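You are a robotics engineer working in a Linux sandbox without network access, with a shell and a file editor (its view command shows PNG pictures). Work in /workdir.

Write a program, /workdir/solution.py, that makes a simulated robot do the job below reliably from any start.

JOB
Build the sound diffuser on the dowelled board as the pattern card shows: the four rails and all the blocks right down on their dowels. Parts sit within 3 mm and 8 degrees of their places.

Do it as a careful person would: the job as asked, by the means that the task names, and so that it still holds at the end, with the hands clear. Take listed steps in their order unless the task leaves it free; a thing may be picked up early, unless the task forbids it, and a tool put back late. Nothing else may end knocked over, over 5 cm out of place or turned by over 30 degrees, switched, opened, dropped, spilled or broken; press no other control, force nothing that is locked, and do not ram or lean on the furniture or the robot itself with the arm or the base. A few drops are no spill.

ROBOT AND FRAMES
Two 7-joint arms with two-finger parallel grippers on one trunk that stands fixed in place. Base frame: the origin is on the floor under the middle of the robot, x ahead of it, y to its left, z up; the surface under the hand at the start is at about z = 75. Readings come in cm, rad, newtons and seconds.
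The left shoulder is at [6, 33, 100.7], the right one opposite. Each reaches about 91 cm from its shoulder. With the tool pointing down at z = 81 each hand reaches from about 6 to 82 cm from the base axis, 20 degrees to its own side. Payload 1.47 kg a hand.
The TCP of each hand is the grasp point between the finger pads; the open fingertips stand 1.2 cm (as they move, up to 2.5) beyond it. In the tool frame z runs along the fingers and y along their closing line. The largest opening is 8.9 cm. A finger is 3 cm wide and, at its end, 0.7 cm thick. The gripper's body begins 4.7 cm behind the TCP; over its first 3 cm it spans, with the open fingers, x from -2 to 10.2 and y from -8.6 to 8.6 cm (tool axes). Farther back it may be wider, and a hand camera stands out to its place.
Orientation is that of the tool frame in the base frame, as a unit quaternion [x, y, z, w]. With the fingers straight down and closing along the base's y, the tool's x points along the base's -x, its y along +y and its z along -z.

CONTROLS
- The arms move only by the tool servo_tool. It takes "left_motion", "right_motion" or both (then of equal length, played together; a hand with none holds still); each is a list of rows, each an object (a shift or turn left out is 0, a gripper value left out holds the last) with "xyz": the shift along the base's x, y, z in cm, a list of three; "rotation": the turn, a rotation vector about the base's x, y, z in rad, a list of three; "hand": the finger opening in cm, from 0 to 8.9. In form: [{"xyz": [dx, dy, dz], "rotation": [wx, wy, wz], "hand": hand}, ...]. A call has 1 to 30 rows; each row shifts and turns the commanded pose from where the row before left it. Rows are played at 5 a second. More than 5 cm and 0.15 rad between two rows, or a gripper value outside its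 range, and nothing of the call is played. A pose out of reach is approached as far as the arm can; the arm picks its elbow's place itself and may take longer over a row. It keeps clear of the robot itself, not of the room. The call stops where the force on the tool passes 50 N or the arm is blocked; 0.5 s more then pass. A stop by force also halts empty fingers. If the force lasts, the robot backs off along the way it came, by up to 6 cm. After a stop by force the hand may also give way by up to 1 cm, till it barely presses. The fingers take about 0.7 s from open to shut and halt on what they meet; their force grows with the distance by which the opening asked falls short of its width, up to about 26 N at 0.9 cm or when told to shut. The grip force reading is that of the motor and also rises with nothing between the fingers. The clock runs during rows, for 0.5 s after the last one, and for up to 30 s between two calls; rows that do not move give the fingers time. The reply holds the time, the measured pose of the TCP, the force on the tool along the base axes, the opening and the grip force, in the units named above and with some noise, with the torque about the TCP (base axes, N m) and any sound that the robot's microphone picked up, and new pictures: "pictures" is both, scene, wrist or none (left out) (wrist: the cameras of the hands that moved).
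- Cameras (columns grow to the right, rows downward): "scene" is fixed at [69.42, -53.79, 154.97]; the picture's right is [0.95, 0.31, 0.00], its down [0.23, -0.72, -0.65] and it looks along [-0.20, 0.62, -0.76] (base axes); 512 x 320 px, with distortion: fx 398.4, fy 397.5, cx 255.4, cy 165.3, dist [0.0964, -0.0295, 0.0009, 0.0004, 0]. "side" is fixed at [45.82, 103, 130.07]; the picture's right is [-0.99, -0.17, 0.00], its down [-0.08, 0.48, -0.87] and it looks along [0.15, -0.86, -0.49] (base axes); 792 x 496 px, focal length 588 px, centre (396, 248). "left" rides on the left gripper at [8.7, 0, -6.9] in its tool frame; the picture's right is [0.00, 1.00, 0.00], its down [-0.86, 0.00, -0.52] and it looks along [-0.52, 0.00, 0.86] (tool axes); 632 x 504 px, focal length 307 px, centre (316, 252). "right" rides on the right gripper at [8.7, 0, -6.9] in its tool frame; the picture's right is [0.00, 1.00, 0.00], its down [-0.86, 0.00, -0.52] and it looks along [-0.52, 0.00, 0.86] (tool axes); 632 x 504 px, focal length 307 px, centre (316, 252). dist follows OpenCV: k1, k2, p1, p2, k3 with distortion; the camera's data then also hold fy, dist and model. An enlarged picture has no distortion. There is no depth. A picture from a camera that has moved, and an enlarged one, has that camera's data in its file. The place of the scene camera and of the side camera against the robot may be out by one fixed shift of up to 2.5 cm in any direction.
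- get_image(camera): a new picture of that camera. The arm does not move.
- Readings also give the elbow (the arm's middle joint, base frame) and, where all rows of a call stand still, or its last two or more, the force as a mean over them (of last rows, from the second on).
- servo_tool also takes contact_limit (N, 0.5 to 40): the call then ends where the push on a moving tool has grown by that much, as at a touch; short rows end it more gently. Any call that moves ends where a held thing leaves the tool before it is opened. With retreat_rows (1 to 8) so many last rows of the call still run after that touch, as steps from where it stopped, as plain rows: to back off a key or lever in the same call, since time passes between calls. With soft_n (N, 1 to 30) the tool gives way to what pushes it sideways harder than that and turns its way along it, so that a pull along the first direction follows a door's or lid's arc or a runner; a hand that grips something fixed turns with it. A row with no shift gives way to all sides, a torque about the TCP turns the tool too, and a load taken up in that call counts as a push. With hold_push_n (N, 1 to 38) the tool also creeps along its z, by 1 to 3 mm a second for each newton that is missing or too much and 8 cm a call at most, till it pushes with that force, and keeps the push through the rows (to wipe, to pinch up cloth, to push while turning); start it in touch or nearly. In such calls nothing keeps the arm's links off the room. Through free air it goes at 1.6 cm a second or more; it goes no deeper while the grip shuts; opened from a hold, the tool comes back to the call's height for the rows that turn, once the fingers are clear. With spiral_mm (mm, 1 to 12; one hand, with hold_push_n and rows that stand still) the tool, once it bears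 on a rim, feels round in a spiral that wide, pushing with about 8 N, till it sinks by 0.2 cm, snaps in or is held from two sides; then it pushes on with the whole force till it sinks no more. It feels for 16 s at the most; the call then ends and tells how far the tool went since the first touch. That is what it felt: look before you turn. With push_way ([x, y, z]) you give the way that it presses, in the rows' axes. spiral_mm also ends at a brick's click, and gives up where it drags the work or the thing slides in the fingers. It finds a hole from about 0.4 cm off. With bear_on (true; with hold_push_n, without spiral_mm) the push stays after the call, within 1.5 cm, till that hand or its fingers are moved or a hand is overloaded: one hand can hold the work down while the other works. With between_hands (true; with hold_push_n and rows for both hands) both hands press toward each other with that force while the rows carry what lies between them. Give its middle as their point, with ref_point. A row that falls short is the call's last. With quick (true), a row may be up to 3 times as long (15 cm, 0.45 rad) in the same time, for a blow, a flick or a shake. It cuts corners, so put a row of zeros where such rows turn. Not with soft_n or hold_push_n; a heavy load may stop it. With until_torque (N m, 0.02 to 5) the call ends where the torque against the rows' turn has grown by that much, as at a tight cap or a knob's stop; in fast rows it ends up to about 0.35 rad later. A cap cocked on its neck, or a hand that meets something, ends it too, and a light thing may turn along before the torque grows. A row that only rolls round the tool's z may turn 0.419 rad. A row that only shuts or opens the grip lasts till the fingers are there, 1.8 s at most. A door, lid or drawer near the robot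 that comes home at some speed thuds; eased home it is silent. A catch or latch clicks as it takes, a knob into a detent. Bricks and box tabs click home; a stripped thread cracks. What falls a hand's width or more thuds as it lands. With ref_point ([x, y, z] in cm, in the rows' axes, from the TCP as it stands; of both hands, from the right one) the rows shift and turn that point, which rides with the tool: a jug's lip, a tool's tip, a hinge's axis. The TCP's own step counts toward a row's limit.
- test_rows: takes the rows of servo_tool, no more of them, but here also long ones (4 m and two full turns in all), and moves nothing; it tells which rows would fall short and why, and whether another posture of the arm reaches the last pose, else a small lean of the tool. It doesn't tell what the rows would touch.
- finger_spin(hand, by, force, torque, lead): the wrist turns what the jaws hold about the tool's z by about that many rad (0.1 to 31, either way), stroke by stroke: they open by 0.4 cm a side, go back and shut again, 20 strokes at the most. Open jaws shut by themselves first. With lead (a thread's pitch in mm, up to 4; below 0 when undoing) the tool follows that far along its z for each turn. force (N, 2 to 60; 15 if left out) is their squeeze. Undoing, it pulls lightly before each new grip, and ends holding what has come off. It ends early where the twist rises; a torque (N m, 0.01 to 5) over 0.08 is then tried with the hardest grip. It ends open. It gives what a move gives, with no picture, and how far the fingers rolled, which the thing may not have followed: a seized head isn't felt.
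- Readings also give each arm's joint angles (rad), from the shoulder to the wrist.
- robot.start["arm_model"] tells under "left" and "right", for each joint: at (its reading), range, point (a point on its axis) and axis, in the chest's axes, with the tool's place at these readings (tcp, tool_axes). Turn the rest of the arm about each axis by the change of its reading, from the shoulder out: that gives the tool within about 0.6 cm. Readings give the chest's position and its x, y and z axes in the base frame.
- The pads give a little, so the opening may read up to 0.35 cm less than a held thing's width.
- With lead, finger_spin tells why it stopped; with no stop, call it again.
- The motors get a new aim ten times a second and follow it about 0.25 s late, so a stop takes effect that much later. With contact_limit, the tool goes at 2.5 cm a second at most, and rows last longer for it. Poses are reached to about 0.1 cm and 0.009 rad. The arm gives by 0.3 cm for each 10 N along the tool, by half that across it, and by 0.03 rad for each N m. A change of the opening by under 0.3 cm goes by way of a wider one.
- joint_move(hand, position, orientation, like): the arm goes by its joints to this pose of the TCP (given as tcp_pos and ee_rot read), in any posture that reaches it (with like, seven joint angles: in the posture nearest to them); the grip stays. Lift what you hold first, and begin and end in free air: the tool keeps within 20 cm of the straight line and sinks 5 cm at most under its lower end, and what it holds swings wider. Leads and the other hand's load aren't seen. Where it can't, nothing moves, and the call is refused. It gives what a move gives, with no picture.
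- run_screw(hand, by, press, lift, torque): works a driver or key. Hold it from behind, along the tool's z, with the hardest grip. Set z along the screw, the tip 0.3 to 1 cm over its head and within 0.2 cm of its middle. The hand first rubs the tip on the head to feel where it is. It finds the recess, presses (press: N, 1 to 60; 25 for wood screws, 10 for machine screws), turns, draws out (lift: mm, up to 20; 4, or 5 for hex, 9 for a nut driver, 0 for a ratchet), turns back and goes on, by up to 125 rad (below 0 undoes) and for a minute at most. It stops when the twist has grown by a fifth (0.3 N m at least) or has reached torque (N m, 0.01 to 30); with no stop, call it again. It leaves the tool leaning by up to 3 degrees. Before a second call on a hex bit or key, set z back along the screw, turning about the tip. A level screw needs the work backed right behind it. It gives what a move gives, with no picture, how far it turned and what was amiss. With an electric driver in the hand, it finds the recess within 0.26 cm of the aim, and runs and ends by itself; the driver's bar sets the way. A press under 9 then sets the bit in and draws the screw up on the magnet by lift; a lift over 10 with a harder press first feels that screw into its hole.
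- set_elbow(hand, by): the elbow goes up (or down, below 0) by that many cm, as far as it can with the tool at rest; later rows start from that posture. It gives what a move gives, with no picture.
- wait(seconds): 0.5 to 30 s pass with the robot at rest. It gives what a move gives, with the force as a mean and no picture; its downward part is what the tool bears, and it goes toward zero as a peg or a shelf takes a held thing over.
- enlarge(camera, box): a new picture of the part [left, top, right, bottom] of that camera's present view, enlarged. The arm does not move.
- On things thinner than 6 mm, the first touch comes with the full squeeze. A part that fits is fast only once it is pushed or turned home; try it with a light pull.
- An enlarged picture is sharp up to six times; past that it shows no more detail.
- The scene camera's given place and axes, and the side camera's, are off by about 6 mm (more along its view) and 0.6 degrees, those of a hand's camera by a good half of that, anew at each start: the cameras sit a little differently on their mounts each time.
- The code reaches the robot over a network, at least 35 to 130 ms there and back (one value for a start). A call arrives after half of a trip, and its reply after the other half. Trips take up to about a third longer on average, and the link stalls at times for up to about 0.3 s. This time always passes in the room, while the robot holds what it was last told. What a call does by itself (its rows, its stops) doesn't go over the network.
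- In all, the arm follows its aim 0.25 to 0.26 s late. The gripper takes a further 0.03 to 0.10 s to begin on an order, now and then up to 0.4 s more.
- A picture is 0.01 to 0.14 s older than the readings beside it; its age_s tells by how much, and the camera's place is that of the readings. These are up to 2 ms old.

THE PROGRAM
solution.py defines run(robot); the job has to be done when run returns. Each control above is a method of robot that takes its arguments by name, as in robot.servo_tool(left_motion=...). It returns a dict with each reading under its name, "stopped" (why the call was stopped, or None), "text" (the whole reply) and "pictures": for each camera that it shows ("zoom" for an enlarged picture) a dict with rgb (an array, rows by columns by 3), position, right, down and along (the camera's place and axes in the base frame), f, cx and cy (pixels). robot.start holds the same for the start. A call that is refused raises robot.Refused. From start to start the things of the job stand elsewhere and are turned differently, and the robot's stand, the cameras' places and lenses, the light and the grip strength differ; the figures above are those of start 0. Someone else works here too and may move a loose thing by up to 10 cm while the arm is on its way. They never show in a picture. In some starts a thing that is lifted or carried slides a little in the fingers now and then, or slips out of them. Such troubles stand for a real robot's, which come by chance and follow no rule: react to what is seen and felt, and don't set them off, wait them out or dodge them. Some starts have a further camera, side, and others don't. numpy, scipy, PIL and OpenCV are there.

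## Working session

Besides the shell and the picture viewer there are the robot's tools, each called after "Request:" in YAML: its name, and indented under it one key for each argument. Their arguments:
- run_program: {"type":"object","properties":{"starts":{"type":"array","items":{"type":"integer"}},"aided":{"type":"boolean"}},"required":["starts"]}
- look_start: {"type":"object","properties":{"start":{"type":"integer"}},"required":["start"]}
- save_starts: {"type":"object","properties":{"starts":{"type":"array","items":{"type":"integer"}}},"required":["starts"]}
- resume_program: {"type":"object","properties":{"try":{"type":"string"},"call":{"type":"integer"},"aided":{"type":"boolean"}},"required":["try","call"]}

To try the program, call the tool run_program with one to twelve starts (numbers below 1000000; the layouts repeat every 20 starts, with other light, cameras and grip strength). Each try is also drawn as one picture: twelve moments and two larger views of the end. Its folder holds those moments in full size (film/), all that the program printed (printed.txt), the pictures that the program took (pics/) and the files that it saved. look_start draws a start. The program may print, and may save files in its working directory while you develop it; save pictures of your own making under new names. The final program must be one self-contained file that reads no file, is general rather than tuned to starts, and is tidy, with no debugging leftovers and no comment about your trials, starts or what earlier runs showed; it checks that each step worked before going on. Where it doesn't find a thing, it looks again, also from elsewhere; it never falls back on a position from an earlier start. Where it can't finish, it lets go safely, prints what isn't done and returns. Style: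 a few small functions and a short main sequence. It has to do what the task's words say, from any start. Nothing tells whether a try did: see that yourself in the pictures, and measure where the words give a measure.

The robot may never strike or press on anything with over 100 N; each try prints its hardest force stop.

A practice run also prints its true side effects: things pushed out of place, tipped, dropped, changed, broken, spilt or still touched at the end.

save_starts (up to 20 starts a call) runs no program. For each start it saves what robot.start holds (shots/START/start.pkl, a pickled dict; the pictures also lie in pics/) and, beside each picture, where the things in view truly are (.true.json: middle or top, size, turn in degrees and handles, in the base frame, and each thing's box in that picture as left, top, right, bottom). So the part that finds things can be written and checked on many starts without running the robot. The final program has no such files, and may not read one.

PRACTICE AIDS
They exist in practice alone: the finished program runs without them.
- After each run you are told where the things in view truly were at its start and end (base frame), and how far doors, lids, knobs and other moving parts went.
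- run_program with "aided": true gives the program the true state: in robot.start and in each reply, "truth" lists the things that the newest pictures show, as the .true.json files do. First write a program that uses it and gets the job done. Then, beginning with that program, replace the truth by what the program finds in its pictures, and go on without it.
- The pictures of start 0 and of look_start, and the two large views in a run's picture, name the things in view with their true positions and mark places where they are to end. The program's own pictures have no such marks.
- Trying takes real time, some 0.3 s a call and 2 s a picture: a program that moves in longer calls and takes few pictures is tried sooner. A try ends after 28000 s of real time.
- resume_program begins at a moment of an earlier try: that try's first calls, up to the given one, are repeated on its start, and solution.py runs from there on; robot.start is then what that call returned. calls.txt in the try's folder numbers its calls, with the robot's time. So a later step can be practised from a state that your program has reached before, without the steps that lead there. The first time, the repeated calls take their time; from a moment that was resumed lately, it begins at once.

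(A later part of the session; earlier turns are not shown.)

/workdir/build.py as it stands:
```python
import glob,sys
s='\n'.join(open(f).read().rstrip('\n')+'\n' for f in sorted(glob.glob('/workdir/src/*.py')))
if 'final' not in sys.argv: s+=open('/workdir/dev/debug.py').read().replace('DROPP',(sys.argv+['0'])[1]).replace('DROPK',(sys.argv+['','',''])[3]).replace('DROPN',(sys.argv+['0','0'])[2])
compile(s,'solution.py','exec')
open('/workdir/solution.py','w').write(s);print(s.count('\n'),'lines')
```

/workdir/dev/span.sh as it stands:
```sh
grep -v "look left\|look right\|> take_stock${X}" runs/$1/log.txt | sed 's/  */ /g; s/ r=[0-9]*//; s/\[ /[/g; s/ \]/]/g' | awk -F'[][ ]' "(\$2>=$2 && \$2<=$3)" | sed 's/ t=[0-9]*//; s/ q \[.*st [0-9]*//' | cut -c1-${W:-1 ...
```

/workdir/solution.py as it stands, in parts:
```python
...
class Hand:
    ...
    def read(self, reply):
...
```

Request:
run_program:
  starts: [63]

```text
start 63: the program ran to its end; ended at 602 s after 225 calls; force stops 0; side effects: none; picture: runs/026_start63/film.png
truly, at the start (base frame, cm): dowelled board middle [54.9, 24.7, 76.7], turned -88.0 degrees; edge rail middle [56.9, 42.4, 76.3], turned 5.0 degrees; edge rail middle [56.8, 37.8, 76.3], turned 0.0 degrees; edge rail middle [62.9, 9.2, 76.3], turned 3.0 degrees; edge rail middle [59.4, 3.9, 76.3], turned 3.0 degrees; short diffuser block middle [41.2, 55.8, 77.5], turned -71.0 degrees; short diffuser block middle [41.8, 45.3, 77.5], turned -64.0 degrees; short diffuser block middle [42.5, 0.0, 77.5], turned -65.0 degrees; short diffuser block middle [43.5, -13.4, 77.5], turned -78.0 degrees; middle diffuser block middle [50.2, 58.2, 78.8], turned -59.0 degrees; middle diffuser block middle [39.7, 36.9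, 78.8], turned -87.0 degrees; middle diffuser block middle [53.8, -3.2, 78.8], turned -95.0 degrees; middle diffuser block middle [51.5, -12.5, 78.8], turned -62.0 degrees; long diffuser block middle [58.4, 56.0, 80.0], turned -82.0 degrees; long diffuser block middle [64.5, 49.5, 80.0], turned -79.0 degrees; long diffuser block middle [60.6, -3.9, 80.0], turned -92.0 degrees
truly, at the end (base frame, cm): dowelled board middle [54.9, 24.7, 76.7], turned -88.0 degrees; edge rail middle [64.3, 25.9, 78.1], turned -87.0 degrees; edge rail middle [56.1, 15.2, 78.1], turned 2.0 degrees; edge rail middle [53.7, 34.1, 78.1], turned 2.0 degrees; edge rail middle [45.4, 23.4, 78.1], turned -88.0 degrees; short diffuser block middle [41.2, 55.8, 77.5], turned -71.0 degrees; short diffuser block middle [41.8, 45.3, 77.5], turned -64.0 degrees; short diffuser block middle [42.5, 0.0, 77.5], turned -65.0 degrees; short diffuser block middle [43.5, -13.4, 77.5], turned -78.0 degrees; middle diffuser block middle [50.2, 58.2, 78.8], turned -59.0 degrees; middle diffuser block middle [39.7, 36.9, 78.8], turned -87.0 degrees; middle diffuser block middle [53.8, -3.2, 78.8], turned -95.0 degrees; middle diffuser block middle [51.5, -12.5, 78.8], turned -62.0 degrees; long diffuser block middle [58.4, 56.0, 80.0], turned -82.0 degrees; long diffuser block middle [64.5, 49.5, 80.0], turned -79.0 degrees; long diffuser block middle [45.8, 8.0, 80.0], turned -92.0 degrees
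the hand met something on its way
Traceback (most recent call last):
  File "solution.py", line 1622, in run
    try: _run(_Robot(robot))
         ~~~~^^^^^^^^^^^^^^^
  File "solution.py", line 1504, in run
    job.build()
    ~~~~~~~~~^^
  File "solution.py", line 1478, in build
    self.advance(min(kinds, key=list(SIZES).index))
    ~~~~~~~~~~~~^^^^^^^^^^^^^^^^^^^^^^^^^^^^^^^^^^^
  File "solution.py", line 1634, in _advance
    if kind!='rail': raise RuntimeError('rails done')
                     ^^^^^^^^^^^^^^^^^^^^^^^^^^^^^^^^
RuntimeError: rails done
```

```bash
cd /workdir; X='\|STOP' bash dev/span.sh 026_start63 32 280 | grep -v "load \| move [lr]\|fit \|lower" | cut -c1-150
```

```text
[32] > calibrate right (View, View, View, View) 
[32] < calibrate [-0.04 -0.12 0.02] [-0.1 -0.1 -0.1] board [54.83 24.69 75.9] [2.4 0. 0.]
[32] < take_stock [0, 0, 0, 0, 0]
[32] > recover () 
[32] > pick rail@[62.78 9.24 76.3] [3. 0. 0.] left [0. 0. 1.8] [180. 0. 0.] 
[38] !!! TROUBLE the hand met something on its way [62.95 9.21 80.11]
[38] > recover ([62.95 9.21 80.11]) 
[38] > look_around [62.95 9.21 80.11] 
[49] cands rail ['0.97[55.9 10.7 76.3][0. 0. 1.]', '0.97[55.9 10.7 76.3][0. 0. 1.]', '0.97[55.9 10.7 76.3][0. 0. 1.]']
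[49] < take_stock [0, 0, 0, 0, 0]
[49] > pick rail@[55.95 10.7 76.3] [1.7 0. 0.] left [0. 0. 1.8] [180. 0. 0.] 
[55] > seat slot rail [-0.8 9.5] [0. 0. 0.] [180. 0. 0.] 
[68] seated rail 0.94 dz -0.13
[68] STAGE 1.4915583362273086
[68] > drag left [56.79 38.34 80.03] [179.8 0. 0.] [0. -1.89 -0.] 
[74] > look_around [56.66 36.24 92.16] 
[84] cands rail ['0.99[57. 36. 76.3][0. 0. 1.]', '0.99[57. 36. 76.3][0. 0. 1.]', '0.92[56.8 42.5 76.3][0. 0. 1.]']
[84] < take_stock [0, 0, 0, 0, 0]
[84] > pick rail@[56.81 42.47 76.3] [4.9 0. 0.] left [0. 0. 1.8] [180. 0. 0.] 
[90] > seat slot rail [9.5 0.8] [0. 0. 0.] [180. 0. 0.] 
[103] seated rail 0.94 dz -0.02
[103] > move_aside teal@[60.46 -3.81 80.] [-1.5 0. 0.] 
[103] > pick teal@[60.46 -3.81 80.] [-1.5 0. 0.] right [0. 0. 4.2] [90. 0. 0.] 
[110] > set_down right 
[111] place teal@[45.86 8.1 80.] [-1.9 0. 0.] hand [45.85 8.04 84.17] [88.1 0.2 -0.]
[119] > pick rail@[59.37 3.88 76.3] [3.1 0. 0.] left [0. 0. 1.8] [0. 0. 0.] 
[126] > seat slot rail [-9.5 -0.8] [0. 0. 0.] [0. 0. 0.] 
[140] seated rail 0.93 dz -0.03
[140] > move_aside rail@[57.01 36.05 76.3] [1.7 0. 0.] 
[140] > drag left [56.99 36.6 80.03] [-178.3 0. 0.] [-0.08 2.5 0.] 
[146] > look_around [57.02 39.07 92.33] 
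[156] cands rail ['0.97[57. 36.8 75.8][0. 1. 0.]', '0.96[57. 36.8 75.8][0. 1. 0.]', '0.96[57. 36.8 75.8][0. 1. 0.]']
[156] < take_stock rail[57. 36.8 75.8][0. 1. 0.][0, 0, 0, 0, 0]
[156] > move_aside rail@[57.03 36.85 75.8] [1.5 0. 90.] 
[156] > drag left [57.03 36.85 79.03] [91.5 0. 0.] [-0.13 5. 0.] 
[162] > look_around [56.87 42.05 92.22] 
[172] cands rail ['0.90[57. 41.5 75.8][0. 1. 0.]', '0.90[57. 41.5 75.8][0. 1. 0.]', '0.90[57. 41.5 75.8][0. 1. 0.]']
[172] < take_stock rail[57. 41.5 75.8][0. 1. 0.][0, 0, 0, 0, 0]
[172] > move_aside rail@[57. 41.47 75.8] [-170.3 0. 90.] 
[172] > pick rail@[57. 41.47 75.8] [-170.3 0. 90.] left [3.95 2. 0.] [0. 0. -90.] 
[178] > set_down left 
[179] place rail@[47.3 -6.82 84.4] [99.6 -90. 0.] hand [45.36 -7.15 88.4] [-170.4 -89.9 180.]
[187] > move_aside rail@[47.37 -6.8 84.4] [99.5 -90. 0.] 
[187] > pick rail@[47.37 -6.8 84.4] [99.5 -90. 0.] right [2.71 0. 1.86] [180. -15. 0.] 
[188] > untangle 
[189] < untangle [28. -24. -19. 120. -7. 83. 12.]
[196] > set_down right 
[197] place rail@[60.8 6.68 76.3] [145. 0. 0.] hand [58.59 8.22 77.98] [-35. -14.8 0.]
[205] > pick rail@[60.73 6.8 76.3] [145.3 0. 0.] left [0. 0. 1.8] [0. 0. 0.] 
[212] > seat slot rail [0.8 -9.5] [0. 0. 0.] [180. 0. 0.] 
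[225] seated rail 0.97 dz -0.09
[225] Traceback (most recent call last):
[225] end
```

```bash
cd /workdir && python3 build.py final && awk 'length>120' solution.py; python3 -m pyflakes solution.py 2>&1 | head; python3 - <<'EOF'
import ast,re
s=open('/workdir/solution.py').read();t=ast.parse(s)
names=[n.name for n in ast.walk(t) if isinstance(n,(ast.FunctionDef,ast.ClassDef))]
for n in t.body:
    if isinstance(n,ast.Assign):
        names+=[x.id for tt in n.targets for x in ast.walk(tt) if isinstance(x,ast.Name)]
    if isinstance(n,(ast.Import,ast.ImportFrom)): names+=[a.asname or a.name for a in n.names]
print('unused',[n for n in set(names) if len(re.findall(r'\b'+n+r'\b',s))<2])
print(sorted(((n.end_lineno-n.lineno+1,n.name) for n in ast.walk(t) if isinstance(n,ast.FunctionDef)),reverse=True)[:8])
EOF
grep -n "#" solution.py; grep -n "open(\|truth\|pickle\|print(" solution.py; cp solution.py final_027.py; cp -r src src_027
```

```text
1507 lines
python3.13: No module named pyflakes
unused ['run']
[(31, 'pick'), (23, 'fit_load'), (19, 'search'), (19, 'hunt'), (19, '__init__'), (18, 'contour'), (18, 'card_cells'), (17, 'moving_grips')]
44:# ---------------------------------------------------------------- shapes
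298:# ---------------------------------------------------------------- seeing
732:# ---------------------------------------------------------------- moving
888:# ---------------------------------------------------------------- planning
1010:    # ---- going places
1057:    # ---- finding things
1192:    # ---- choosing grips and places
1279:    # ---- handling
899:        print(trouble)
1480:                print(trouble)
1497:        print("Not done, still to be seated: " + ", ".join(left) if left else "The diffuser is built.")
1506:        print(refusal)
```

Request:
run_program:
  starts: [100,101,102,103,104,105,106,107,108,109]

```text
start 100: the program ran to its end; ended at 1559 s after 721 calls; force stops 0; side effects: none; picture: runs/027_start100/film.png
truly, at the start (base frame, cm): dowelled board middle [55.8, 18.0, 76.7], turned -96.0 degrees; edge rail middle [55.0, 36.6, 76.3], turned -3.0 degrees; edge rail middle [56.8, 32.8, 76.3], turned 0.0 degrees; edge rail middle [55.7, 4.0, 76.3], turned -1.0 degrees; edge rail middle [60.1, -2.0, 76.3], turned -7.0 degrees; short diffuser block middle [50.7, 56.8, 77.5], turned -81.0 degrees; short diffuser block middle [41.0, 41.9, 77.5], turned -90.0 degrees; short diffuser block middle [40.3, -0.3, 77.5], turned -112.0 degrees; short diffuser block middle [45.9, -17.2, 77.5], turned -83.0 degrees; middle diffuser block middle [58.9, 56.3, 78.8], turned -64.0 degrees; middle diffuser block middle [52.0, 44.2, 78.8], turned -93.0 degrees; middle diffuser block middle [49.8, -8.0, 78.8], turned -81.0 degrees; middle diffuser block middle [53.7, -19.8, 78.8], turned -124.0 degrees; long diffuser block middle [64.7, 42.2, 80.0], turned -85.0 degrees; long diffuser block middle [58.1, 44.5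, 80.0], turned -81.0 degrees; long diffuser block middle [57.9, -9.1, 80.0], turned -89.0 degrees
truly, at the end (base frame, cm): dowelled board middle [55.8, 18.0, 76.7], turned -96.0 degrees; edge rail middle [55.6, 8.5, 78.1], turned -6.0 degrees; edge rail middle [55.9, 27.5, 78.1], turned -6.0 degrees; edge rail middle [65.3, 17.9, 78.1], turned 84.0 degrees; edge rail middle [46.2, 18.2, 78.1], turned 84.0 degrees; short diffuser block middle [54.3, 24.6, 79.3], turned 175.0 degrees; short diffuser block middle [48.7, 12.3, 79.3], turned 84.0 degrees; short diffuser block middle [57.7, 15.7, 79.3], turned 84.0 degrees; short diffuser block middle [49.6, 20.8, 79.3], turned 84.0 degrees; middle diffuser block middle [58.1, 19.9, 80.5], turned -96.0 degrees; middle diffuser block middle [53.4, 16.1, 80.5], turned -6.0 degrees; middle diffuser block middle [61.5, 11.0, 80.5], turned 174.0 degrees; middle diffuser block middle [50.0, 25.1, 80.5], turned -5.0 degrees; long diffuser block middle [53.0, 11.8, 81.8], turned 175.0 degrees; long diffuser block middle [58.6, 24.2, 81.8], turned -6.0 degrees; long diffuser block middle [49.1, 16.5, 81.8], turned -6.0 degrees
the teal part slipped out of the fingers
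the teal part slipped out of the fingers
the brown part slipped out of the fingers
the brown part is not where it was
the elbow would come too low
The diffuser is built.

start 101: the program ran to its end; ended at 1047 s after 512 calls; force stops 0; side effects: none; picture: runs/027_start101/film.png
truly, at the start (base frame, cm): dowelled board middle [49.9, 22.8, 76.7], turned -100.0 degrees; edge rail middle [48.4, 42.8, 76.3], turned -11.0 degrees; edge rail middle [48.1, 37.6, 76.3], turned 2.0 degrees; edge rail middle [47.9, 8.0, 76.3], turned -2.0 degrees; edge rail middle [51.1, 3.1, 76.3], turned 6.0 degrees; short diffuser block middle [38.7, 60.1, 77.5], turned -104.0 degrees; short diffuser block middle [34.6, 46.2, 77.5], turned -86.0 degrees; short diffuser block middle [37.2, -0.3, 77.5], turned -74.0 degrees; short diffuser block middle [36.3, -7.9, 77.5], turned -73.0 degrees; middle diffuser block middle [46.3, 62.4, 78.8], turned 53.0 degrees; middle diffuser block middle [45.0, 51.7, 78.8], turned -66.0 degrees; middle diffuser block middle [45.8, -2.9, 78.8], turned -69.0 degrees; middle diffuser block middle [48.6, -13.5, 78.8], turned 144.0 degrees; long diffuser block middle [53.9, 59.2, 80.0], turned -93.0 degrees; long diffuser block middle [53.4, 51.0, 80.0], turned -125.0 degrees; long diffuser block middle [56.7, -3.8, 80.0], turned -117.0 degrees
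truly, at the end (base frame, cm): dowelled board middle [49.9, 22.8, 76.7], turned -100.0 degrees; edge rail middle [40.4, 23.6, 78.1], turned 80.0 degrees; edge rail middle [49.1, 13.3, 78.1], turned -10.0 degrees; edge rail middle [59.4, 22.0, 78.1], turned 81.0 degrees; edge rail middle [50.7, 32.2, 78.1], turned 170.0 degrees; short diffuser block middle [51.7, 20.3, 79.3], turned 170.0 degrees; short diffuser block middle [42.4, 17.5, 79.3], turned 81.0 degrees; short diffuser block middle [48.9, 29.5, 79.3], turned -10.0 degrees; short diffuser block middle [43.9, 26.0, 79.3], turned 79.0 degrees; middle diffuser block middle [47.4, 21.1, 80.5], turned -99.0 degrees; middle diffuser block middle [44.6, 30.3, 80.5], turned -10.0 degrees; middle diffuser block middle [52.4, 24.6, 80.5], turned -11.0 degrees; middle diffuser block middle [55.2, 15.4, 80.5], turned -9.0 degrees; long diffuser block middle [43.2, 21.7, 81.8], turned 80.0 degrees; long diffuser block middle [53.1, 28.8, 81.8], turned -11.0 degrees; long diffuser block middle [46.7, 16.8, 81.8], turned 80.0 degrees
the orange part is not where it was
The diffuser is built.

start 102: the program ran to its end; ended at 1881 s after 859 calls; force stops 0; side effects: none; picture: runs/027_start102/film.png
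truly, at the start (base frame, cm): dowelled board middle [53.6, 8.5, 76.7], turned -86.0 degrees; edge rail middle [56.1, 27.7, 76.3], turned 1.0 degrees; edge rail middle [54.8, 23.6, 76.3], turned -2.0 degrees; edge rail middle [58.9, -6.9, 76.3], turned 0.0 degrees; edge rail middle [61.6, -10.9, 76.3], turned -1.0 degrees; short diffuser block middle [40.0, 43.3, 77.5], turned -109.0 degrees; short diffuser block middle [41.4, 31.9, 77.5], turned -67.0 degrees; short diffuser block middle [45.7, -17.2, 77.5], turned -110.0 degrees; short diffuser block middle [56.9, -36.3, 77.5], turned 134.0 degrees; middle diffuser block middle [50.5, 41.2, 78.8], turned -77.0 degrees; middle diffuser block middle [49.6, 33.1, 78.8], turned -92.0 degrees; middle diffuser block middle [40.9, -9.6, 78.8], turned -93.0 degrees; middle diffuser block middle [53.2, -24.3, 78.8], turned -50.0 degrees; long diffuser block middle [58.0, 46.0, 80.0], turned -103.0 degrees; long diffuser block middle [58.0, 33.7, 80.0], turned -93.0 degrees; long diffuser block middle [58.3, -17.0, 80.0], turned -104.0 degrees
truly, at the end (base frame, cm): dowelled board middle [53.6, 8.5, 76.7], turned -86.0 degrees; edge rail middle [52.2, 17.9, 78.1], turned 4.0 degrees; edge rail middle [63.0, 9.9, 78.1], turned -86.0 degrees; edge rail middle [44.2, 7.1, 78.1], turned -86.0 degrees; edge rail middle [54.9, -0.9, 78.1], turned 4.0 degrees; short diffuser block middle [51.0, 14.8, 79.3], turned 4.0 degrees; short diffuser block middle [47.0, 10.2, 79.3], turned 4.0 degrees; short diffuser block middle [47.6, 1.6, 79.3], turned -177.0 degrees; short diffuser block middle [55.8, 6.5, 79.3], turned 94.0 degrees; middle diffuser block middle [55.6, 10.7, 80.5], turned -177.0 degrees; middle diffuser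 block middle [51.6, 6.2, 80.5], turned -176.0 degrees; middle diffuser block middle [60.4, 2.5, 80.5], turned 94.0 degrees; middle diffuser block middle [46.7, 14.5, 80.5], turned 94.0 degrees; long diffuser block middle [51.8, 1.9, 81.8], turned -176.0 degrees; long diffuser block middle [55.3, 15.1, 81.8], turned -87.0 degrees; long diffuser block middle [59.9, 11.0, 81.8], turned 93.0 degrees
the rail part slipped out of the fingers
the orange part slipped out of the fingers
the orange part slipped out of the fingers
the orange part slipped out of the fingers
the orange part slipped out of the fingers
the brown part slipped out of the fingers
The diffuser is built.

start 103: the program ran to its end; ended at 1337 s after 612 calls; force stops 0; side effects: none; picture: runs/027_start103/film.png
truly, at the start (base frame, cm): dowelled board middle [54.9, 24.7, 76.7], turned -88.0 degrees; edge rail middle [56.9, 42.4, 76.3], turned 5.0 degrees; edge rail middle [56.8, 37.8, 76.3], turned 0.0 degrees; edge rail middle [62.9, 9.2, 76.3], turned 3.0 degrees; edge rail middle [59.4, 3.9, 76.3], turned 3.0 degrees; short diffuser block middle [41.2, 55.8, 77.5], turned -71.0 degrees; short diffuser block middle [41.8, 45.3, 77.5], turned -64.0 degrees; short diffuser block middle [42.5, 0.0, 77.5], turned -65.0 degrees; short diffuser block middle [43.5, -13.4, 77.5], turned -78.0 degrees; middle diffuser block middle [50.2, 58.2, 78.8], turned -59.0 degrees; middle diffuser block middle [39.7, 36.9, 78.8], turned -87.0 degrees; middle diffuser block middle [53.8, -3.2, 78.8], turned -95.0 degrees; middle diffuser block middle [51.5, -12.5, 78.8], turned -62.0 degrees; long diffuser block middle [58.4, 56.0, 80.0], turned -82.0 degrees; long diffuser block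 middle [64.5, 49.5, 80.0], turned -79.0 degrees; long diffuser block middle [60.6, -3.9, 80.0], turned -92.0 degrees
truly, at the end (base frame, cm): dowelled board middle [54.8, 24.7, 76.7], turned -87.0 degrees; edge rail middle [45.4, 23.4, 78.1], turned 93.0 degrees; edge rail middle [56.1, 15.2, 78.1], turned 3.0 degrees; edge rail middle [53.6, 34.1, 78.1], turned 3.0 degrees; edge rail middle [64.3, 26.0, 78.1], turned 93.0 degrees; short diffuser block middle [57.1, 22.6, 79.3], turned -87.0 degrees; short diffuser block middle [48.7, 17.9, 79.3], turned 92.0 degrees; short diffuser block middle [52.3, 31.0, 79.3], turned 4.0 degrees; short diffuser block middle [48.3, 26.5, 79.3], turned 93.0 degrees; middle diffuser block middle [52.8, 22.4, 80.5], turned 3.0 degrees; middle diffuser block middle [48.0, 30.8, 80.5], turned -88.0 degrees; middle diffuser block middle [56.8, 26.9, 80.5], turned 2.0 degrees; middle diffuser block middle [61.6, 18.6, 80.5], turned -177.0 degrees; long diffuser block middle [56.7, 31.2, 81.8], turned 2.0 degrees; long diffuser block middle [53.0, 18.1, 81.8], turned 93.0 degrees; long diffuser block middle [48.5, 22.2, 81.8], turned 94.0 degrees
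the cream part slipped out of the fingers
the teal part slipped out of the fingers
the teal part slipped out of the fingers
The diffuser is built.

start 104: the program ran to its end; ended at 1074 s after 539 calls; force stops 0; side effects: none; picture: runs/027_start104/film.png
truly, at the start (base frame, cm): dowelled board middle [50.0, 17.3, 76.7], turned -89.0 degrees; edge rail middle [51.0, 37.5, 76.3], turned -1.0 degrees; edge rail middle [49.6, 32.7, 76.3], turned 174.0 degrees; edge rail middle [55.5, 2.9, 76.3], turned 1.0 degrees; edge rail middle [51.9, -1.5, 76.3], turned 0.0 degrees; short diffuser block middle [38.9, 54.6, 77.5], turned -117.0 degrees; short diffuser block middle [36.5, 38.9, 77.5], turned -87.0 degrees; short diffuser block middle [35.5, -6.9, 77.5], turned -108.0 degrees; short diffuser block middle [36.8, -13.4, 77.5], turned -95.0 degrees; middle diffuser block middle [53.9, 58.4, 78.8], turned -179.0 degrees; middle diffuser block middle [45.4, 42.1, 78.8], turned -89.0 degrees; middle diffuser block middle [35.5, 1.1, 78.8], turned -60.0 degrees; middle diffuser block middle [45.8, -19.9, 78.8], turned -75.0 degrees; long diffuser block middle [54.6, 51.2, 80.0], turned -65.0 degrees; long diffuser block middle [54.0, 42.3, 80.0], turned -88.0 degrees; long diffuser block middle [53.5, -7.5, 80.0], turned -113.0 degrees
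truly, at the end (base frame, cm): dowelled board middle [49.9, 17.2, 76.7], turned -89.0 degrees; edge rail middle [50.9, 7.8, 78.1], turned -179.0 degrees; edge rail middle [48.9, 26.7, 78.1], turned -179.0 degrees; edge rail middle [40.4, 16.3, 78.1], turned -89.0 degrees; edge rail middle [59.4, 18.2, 78.1], turned -89.0 degrees; short diffuser block middle [52.1, 15.1, 79.3], turned -179.0 degrees; short diffuser block middle [43.6, 10.6, 79.3], turned 2.0 degrees; short diffuser block middle [43.4, 19.2, 79.3], turned 1.0 degrees; short diffuser block middle [47.7, 23.6, 79.3], turned -88.0 degrees; middle diffuser block middle [47.8, 15.0, 80.5], turned -89.0 degrees; middle diffuser block middle [43.3, 23.5, 80.5], turned -89.0 degrees; middle diffuser block middle [52.0, 19.4, 80.5], turned 1.0 degrees; middle diffuser block middle [56.5, 10.9, 80.5], turned -179.0 degrees; long diffuser block middle [47.8, 10.7, 81.8], turned 91.0 degrees; long diffuser block middle [52.0, 23.7, 81.8], turned -89.0 degrees; long diffuser block middle [43.5, 15.0, 81.8], turned 1.0 degrees
the fingers missed the part
The diffuser is built.

start 105: the program ran to its end; ended at 1661 s after 745 calls; force stops 0; side effects: none; picture: runs/027_start105/film.png
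truly, at the start (base frame, cm): dowelled board middle [55.0, 23.9, 76.7], turned -84.0 degrees; edge rail middle [57.7, 42.7, 76.3], turned 0.0 degrees; edge rail middle [54.4, 38.5, 76.3], turned -5.0 degrees; edge rail middle [58.6, 7.3, 76.3], turned 0.0 degrees; edge rail middle [58.2, 3.1, 76.3], turned 0.0 degrees; short diffuser block middle [44.5, 56.9, 77.5], turned -67.0 degrees; short diffuser block middle [40.5, 41.7, 77.5], turned -84.0 degrees; short diffuser block middle [43.7, -7.2, 77.5], turned -84.0 degrees; short diffuser block middle [44.9, -21.4, 77.5], turned -49.0 degrees; middle diffuser block middle [51.3, 61.7, 78.8], turned -96.0 degrees; middle diffuser block middle [51.6, 48.5, 78.8], turned -98.0 degrees; middle diffuser block middle [52.9, -3.0, 78.8], turned -87.0 degrees; middle diffuser block middle [51.4, -10.6, 78.8], turned -84.0 degrees; long diffuser block middle [58.1, 57.2, 80.0], turned 16.0 degrees; long diffuser block middle [62.8, 48.9, 80.0], turned -118.0 degrees; long diffuser block middle [59.2, -2.0, 80.0], turned -92.0 degrees
truly, at the end (base frame, cm): dowelled board middle [55.0, 23.9, 76.7], turned -84.0 degrees; edge rail middle [56.8, 14.5, 78.1], turned -174.0 degrees; edge rail middle [45.7, 22.0, 78.1], turned 96.0 degrees; edge rail middle [53.2, 33.2, 78.1], turned 6.0 degrees; edge rail middle [64.4, 25.7, 78.1], turned 96.0 degrees; short diffuser block middle [57.4, 21.9, 79.3], turned 6.0 degrees; short diffuser block middle [49.3, 16.7, 79.3], turned 6.0 degrees; short diffuser block middle [52.2, 30.0, 79.3], turned 7.0 degrees; short diffuser block middle [48.4, 25.3, 79.3], turned 97.0 degrees; middle diffuser block middle [53.1, 21.5, 80.5], turned 96.0 degrees; middle diffuser block middle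 [47.9, 29.6, 80.5], turned -83.0 degrees; middle diffuser block middle [62.1, 18.1, 80.5], turned -173.0 degrees; middle diffuser block middle [56.9, 26.2, 80.5], turned 96.0 degrees; long diffuser block middle [53.6, 17.2, 81.8], turned 97.0 degrees; long diffuser block middle [56.5, 30.5, 81.8], turned -84.0 degrees; long diffuser block middle [48.8, 21.0, 81.8], turned 97.0 degrees
the orange part slipped out of the fingers
the fingers missed the part
the teal part slipped out of the fingers
the teal part slipped out of the fingers
the teal part slipped out of the fingers
the teal part slipped out of the fingers
the hand met something on its way
the brown part slipped out of the fingers
the brown part slipped out of the fingers
The diffuser is built.

start 106: the program ran to its end; ended at 1793 s after 810 calls; force stops 0; side effects: none; picture: runs/027_start106/film.png
truly, at the start (base frame, cm): dowelled board middle [41.1, 17.6, 76.7], turned -96.0 degrees; edge rail middle [40.8, 36.9, 76.3], turned 1.0 degrees; edge rail middle [38.5, 31.8, 76.3], turned 2.0 degrees; edge rail middle [40.9, 3.4, 76.3], turned 1.0 degrees; edge rail middle [42.9, -0.6, 76.3], turned -3.0 degrees; short diffuser block middle [29.1, 63.4, 77.5], turned -22.0 degrees; short diffuser block middle [24.6, 33.5, 77.5], turned -109.0 degrees; short diffuser block middle [35.7, -11.5, 77.5], turned -87.0 degrees; short diffuser block middle [35.8, -29.5, 77.5], turned 18.0 degrees; middle diffuser block middle [37.1, 50.4, 78.8], turned -95.0 degrees; middle diffuser block middle [35.3, 43.4, 78.8], turned -91.0 degrees; middle diffuser block middle [25.1, -0.2, 78.8], turned -101.0 degrees; middle diffuser block middle [33.5, -17.6, 78.8], turned -95.0 degrees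; long diffuser block middle [44.0, 51.1, 80.0], turned -105.0 degrees; long diffuser block middle [42.7, 43.1, 80.0], turned -101.0 degrees; long diffuser block middle [43.3, -8.4, 80.0], turned -80.0 degrees
truly, at the end (base frame, cm): dowelled board middle [41.1, 17.6, 76.7], turned -96.0 degrees; edge rail middle [31.6, 17.9, 78.1], turned 83.0 degrees; edge rail middle [41.4, 27.1, 78.1], turned -6.0 degrees; edge rail middle [50.6, 17.3, 78.1], turned 84.0 degrees; edge rail middle [40.8, 8.1, 78.1], turned -6.0 degrees; short diffuser block middle [39.7, 24.2, 79.3], turned 84.0 degrees; short diffuser block middle [34.0, 11.9, 79.3], turned -7.0 degrees; short diffuser block middle [34.9, 20.4, 79.3], turned -6.0 degrees; short diffuser block middle [43.0, 15.2, 79.3], turned 84.0 degrees; middle diffuser block middle [43.5, 19.5, 80.5], turned -6.0 degrees; middle diffuser block middle [35.4, 24.7, 80.5], turned -96.0 degrees; middle diffuser block middle [38.8, 15.7, 80.5], turned 84.0 degrees; middle diffuser block middle [46.8, 10.5, 80.5], turned 174.0 degrees; long diffuser block middle [34.5, 16.2, 81.8], turned 84.0 degrees; long diffuser block middle [44.0, 23.7, 81.8], turned 174.0 degrees; long diffuser block middle [38.3, 11.4, 81.8], turned 174.0 degrees
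the orange part slipped out of the fingers
the teal part slipped out of the fingers
the teal part slipped out of the fingers
the teal part slipped out of the fingers
the elbow would come too low
the elbow would come too low
the teal part slipped out of the fingers
the teal part slipped out of the fingers
The diffuser is built.

start 107: the program ran to its end; ended at 1022 s after 496 calls; force stops 0; side effects: none; picture: runs/027_start107/film.png
truly, at the start (base frame, cm): dowelled board middle [45.1, 11.4, 76.7], turned -91.0 degrees; edge rail middle [50.6, 34.4, 76.3], turned 2.0 degrees; edge rail middle [43.4, 28.2, 76.3], turned 5.0 degrees; edge rail middle [46.0, -1.8, 76.3], turned 1.0 degrees; edge rail middle [43.1, -5.4, 76.3], turned -2.0 degrees; short diffuser block middle [44.1, 51.6, 77.5], turned -174.0 degrees; short diffuser block middle [30.1, 37.2, 77.5], turned -65.0 degrees; short diffuser block middle [29.5, -1.0, 77.5], turned -82.0 degrees; short diffuser block middle [36.8, -12.2, 77.5], turned -66.0 degrees; middle diffuser block middle [36.6, 46.5, 78.8], turned -77.0 degrees; middle diffuser block middle [41.8, 40.2, 78.8], turned -81.0 degrees; middle diffuser block middle [43.5, -10.9, 78.8], turned -85.0 degrees; middle diffuser block middle [40.3, -23.3, 78.8], turned -99.0 degrees; long diffuser block middle [51.0, 49.9, 80.0], turned 166.0 degrees; long diffuser block middle [49.2, 40.4, 80.0], turned -117.0 degrees; long diffuser block middle [52.1, -10.9, 80.0], turned -85.0 degrees
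truly, at the end (base frame, cm): dowelled board middle [45.1, 11.4, 76.7], turned -91.0 degrees; edge rail middle [54.6, 12.1, 78.1], turned -91.0 degrees; edge rail middle [44.4, 21.0, 78.1], turned -1.0 degrees; edge rail middle [35.6, 10.8, 78.1], turned -91.0 degrees; edge rail middle [45.7, 1.9, 78.1], turned -1.0 degrees; short diffuser block middle [38.7, 13.7, 79.3], turned 179.0 degrees; short diffuser block middle [38.5, 5.1, 79.3], turned 89.0 degrees; short diffuser block middle [47.2, 9.3, 79.3], turned 179.0 degrees; short diffuser block middle [43.1, 17.9, 79.3], turned 0.0 degrees; middle diffuser block middle [38.7, 18.0, 80.5], turned -91.0 degrees; middle diffuser block middle [47.3, 13.5, 80.5], turned -91.0 degrees; middle diffuser block middle [42.9, 9.4, 80.5], turned 89.0 degrees; middle diffuser block middle [51.4, 4.9, 80.5], turned 179.0 degrees; long diffuser block middle [42.8, 5.0, 81.8], turned 89.0 degrees; long diffuser block middle [47.3, 17.9, 81.8], turned -91.0 degrees; long diffuser block middle [38.6, 9.4, 81.8], turned 89.0 degrees
the hand met something on its way
The diffuser is built.

start 108: the program ran to its end; ended at 1462 s after 663 calls; force stops 0; side effects: none; picture: runs/027_start108/film.png
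truly, at the start (base frame, cm): dowelled board middle [49.4, 19.4, 76.7], turned -90.0 degrees; edge rail middle [53.0, 36.7, 76.3], turned -1.0 degrees; edge rail middle [51.4, 32.9, 76.3], turned -3.0 degrees; edge rail middle [44.3, 5.0, 76.3], turned -11.0 degrees; edge rail middle [52.7, -0.9, 76.3], turned 4.0 degrees; short diffuser block middle [53.2, 58.3, 77.5], turned -10.0 degrees; short diffuser block middle [34.9, 34.1, 77.5], turned -107.0 degrees; short diffuser block middle [36.0, -5.3, 77.5], turned -78.0 degrees; short diffuser block middle [38.9, -15.7, 77.5], turned -108.0 degrees; middle diffuser block middle [36.4, 52.3, 78.8], turned -104.0 degrees; middle diffuser block middle [46.6, 42.7, 78.8], turned -70.0 degrees; middle diffuser block middle [46.3, -11.6, 78.8], turned -108.0 degrees; middle diffuser block middle [45.6, -21.8, 78.8], turned -14.0 degrees; long diffuser block middle [53.2, 50.3, 80.0], turned -103.0 degrees; long diffuser block middle [55.4, 42.6, 80.0], turned -108.0 degrees; long diffuser block middle [55.0, -7.1, 80.0], turned -109.0 degrees
truly, at the end (base frame, cm): dowelled board middle [49.4, 19.4, 76.7], turned -90.0 degrees; edge rail middle [58.9, 20.2, 78.1], turned -90.0 degrees; edge rail middle [39.9, 18.7, 78.1], turned 90.0 degrees; edge rail middle [48.7, 28.9, 78.1], turned 0.0 degrees; edge rail middle [50.2, 10.0, 78.1], turned 0.0 degrees; short diffuser block middle [43.0, 21.6, 79.3], turned 90.0 degrees; short diffuser block middle [43.0, 13.0, 79.3], turned 89.0 degrees; short diffuser block middle [51.6, 17.3, 79.3], turned -180.0 degrees; short diffuser block middle [47.3, 25.9, 79.3], turned 1.0 degrees; middle diffuser block middle [47.3, 17.3, 80.5], turned 90.0 degrees; middle diffuser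 block middle [51.6, 21.6, 80.5], turned -90.0 degrees; middle diffuser block middle [55.9, 13.0, 80.5], turned -180.0 degrees; middle diffuser block middle [43.0, 25.9, 80.5], turned 90.0 degrees; long diffuser block middle [43.0, 17.3, 81.8], turned 90.0 degrees; long diffuser block middle [51.6, 25.9, 81.8], turned 90.0 degrees; long diffuser block middle [47.3, 13.0, 81.8], turned 90.0 degrees
the cream part slipped out of the fingers
the teal part slipped out of the fingers
the teal part slipped out of the fingers
the brown part slipped out of the fingers
The diffuser is built.

start 109: the program ran to its end; ended at 1156 s after 556 calls; force stops 0; side effects: none; picture: runs/027_start109/film.png
truly, at the start (base frame, cm): dowelled board middle [47.7, 18.9, 76.7], turned -94.0 degrees; edge rail middle [51.9, 37.7, 76.3], turned 8.0 degrees; edge rail middle [51.8, 32.8, 76.3], turned 0.0 degrees; edge rail middle [54.1, 4.0, 76.3], turned 172.0 degrees; edge rail middle [53.3, -1.4, 76.3], turned -4.0 degrees; short diffuser block middle [35.4, 55.2, 77.5], turned -80.0 degrees; short diffuser block middle [37.7, 48.3, 77.5], turned -90.0 degrees; short diffuser block middle [42.0, -7.3, 77.5], turned -93.0 degrees; short diffuser block middle [50.9, -25.3, 77.5], turned -135.0 degrees; middle diffuser block middle [45.5, 51.8, 78.8], turned 18.0 degrees; middle diffuser block middle [46.4, 43.9, 78.8], turned -109.0 degrees; middle diffuser block middle [49.8, -7.1, 78.8], turned -86.0 degrees; middle diffuser block middle [39.1, -14.0, 78.8], turned -84.0 degrees; long diffuser block middle [53.7, 55.2, 80.0], turned -89.0 degrees; long diffuser block middle [55.8, 47.5, 80.0], turned -121.0 degrees; long diffuser block middle [57.8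, -8.6, 80.0], turned -102.0 degrees
truly, at the end (base frame, cm): dowelled board middle [47.7, 18.9, 76.7], turned -94.0 degrees; edge rail middle [57.2, 19.1, 78.1], turned -94.0 degrees; edge rail middle [38.2, 18.7, 78.1], turned 86.0 degrees; edge rail middle [47.6, 28.4, 78.1], turned 176.0 degrees; edge rail middle [47.9, 9.4, 78.1], turned 176.0 degrees; short diffuser block middle [46.0, 25.5, 79.3], turned -94.0 degrees; short diffuser block middle [49.7, 16.6, 79.3], turned -3.0 degrees; short diffuser block middle [41.4, 21.5, 79.3], turned -4.0 degrees; short diffuser block middle [40.9, 12.9, 79.3], turned 176.0 degrees; middle diffuser block middle [45.4, 16.9, 80.5], turned -4.0 degrees; middle diffuser block middle [41.7, 25.8, 80.5], turned 86.0 degrees; middle diffuser block middle [50.0, 20.9, 80.5], turned -94.0 degrees; middle diffuser block middle [53.7, 12.0, 80.5], turned 177.0 degrees; long diffuser block middle [41.1, 17.2, 81.8], turned -4.0 degrees; long diffuser block middle [50.3, 25.2, 81.8], turned -4.0 degrees; long diffuser block middle [54.3, 20.6, 81.8], turned -4.0 degrees
the orange part slipped out of the fingers
The diffuser is built.
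```

```bash
cd /workdir; ls runs/027_start100/film; python3 - <<'EOF'
import cv2,glob,numpy as np
a=cv2.imread('/workdir/runs/027_start100/film.png');print(a.shape)
EOF
```

```text
00_0s.png
01_44s.png
02_119s.png
03_173s.png
04_249s.png
05_349s.png
06_544s.png
07_753s.png
08_986s.png
09_1154s.png
10_1388s.png
11_1559s.png
(1000, 1280, 3)
```

View /workdir/runs/027_start100/film.png

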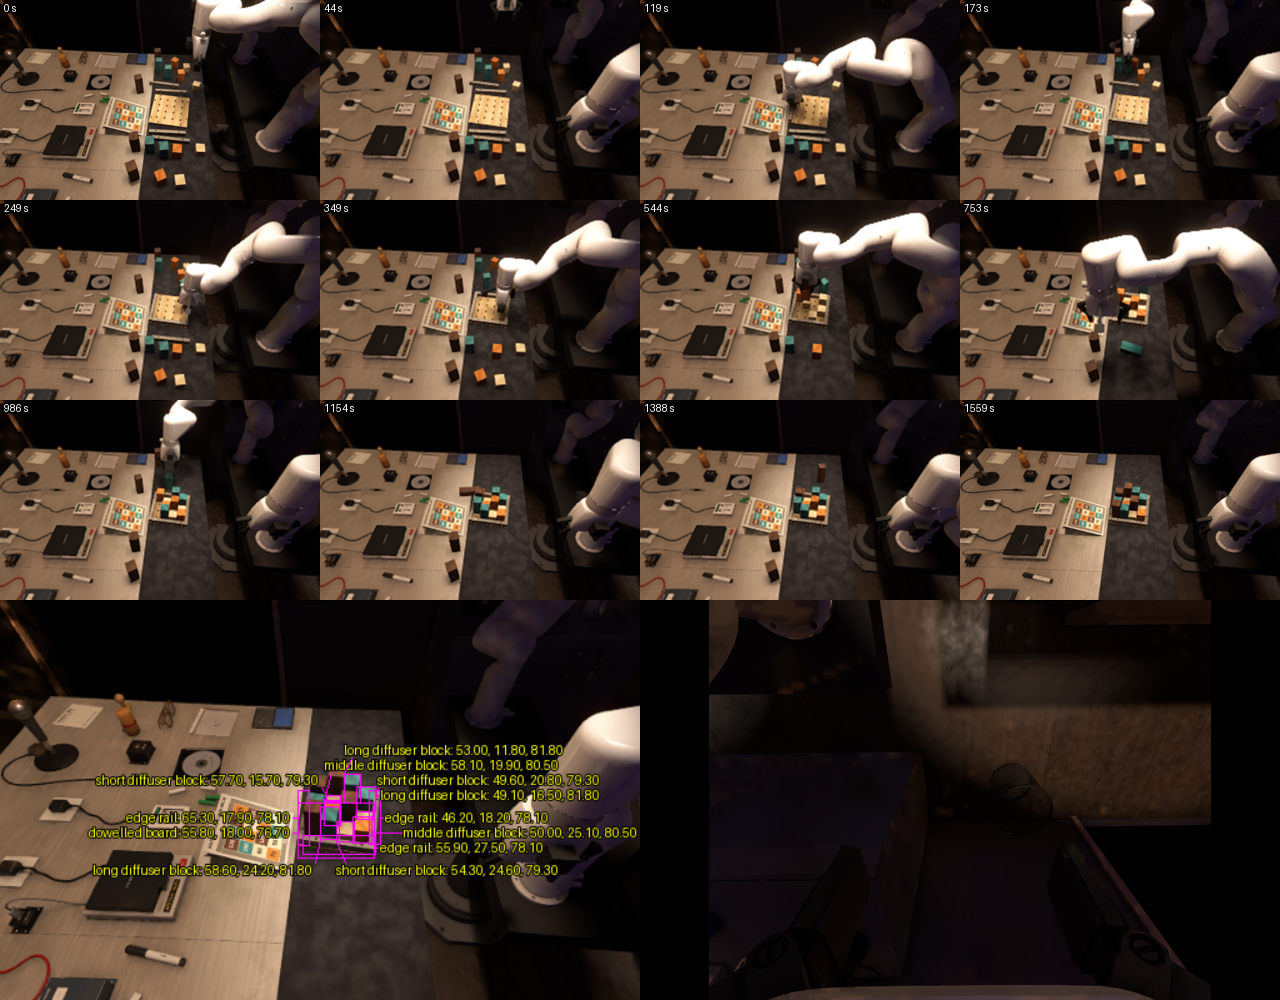

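```bash
cd /workdir && ls runs/027_start100/pics | tail -4; cat $(ls runs/027_start100/pics/*.json | tail -1) | head -c 900; echo; cat runs/027_start100/printed.txt | head -c 600; ls runs/027_start100; python3 - <<'EOF'
import cv2,glob,numpy as np
ims=[]
for s in range(100,110):
    F=sorted(glob.glob(f'/workdir/runs/027_start{s}/pics/*.png'),key=lambda f:int(f.split('/')[-1].split('_')[0]))
    a=cv2.imread(F[-1]);a=(255*(a/255)**.7).astype('u1');a=cv2.resize(a,None,fx=.62,fy=.62,interpolation=cv2.INTER_AREA);cv2.putText(a,str(s),(5,20),0,.7,(0,255,255),2);ims.append(a)
ims+=[ims[0]*0]*2
cv2.imwrite('/workdir/pics/last_hand.png',np.vstack([np.hstack(ims[i:i+4]) for i in (0,4,8)]))
ims=[]
for s in range(100,110):
    a=cv2.imread(sorted(glob.glob(f'/workdir/runs/027_start{s}/film/*.png'))[-1]);a=(255*(a/255)**.7).astype('u1');cv2.putText(a,str(s),(5,20),0,.7,(0,255,255),2);ims.append(a)
ims+=[ims[0]*0]*2
cv2.imwrite('/workdir/pics/last_film.png',np.vstack([np.hstack(ims[i:i+3]) for i in (0,3,6,9)]))
EOF
```

```text
769_left.json
769_left.png
777_left.json
777_left.png
{"position": [61.98, 14.94, 102.37], "right": [-0.9946, 0.1032, 0.0101], "down": [0.0934, 0.8487, 0.5206], "along": [0.0452, 0.5188, -0.8537], "f": 306.9, "cx": 316.0, "cy": 252.0, "age_s": 0.038}
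the teal part slipped out of the fingers
the teal part slipped out of the fingers
the brown part slipped out of the fingers
the brown part is not where it was
the elbow would come too low
The diffuser is built.
calls.txt
film
film.png
pics
printed.txt
solution.py
```

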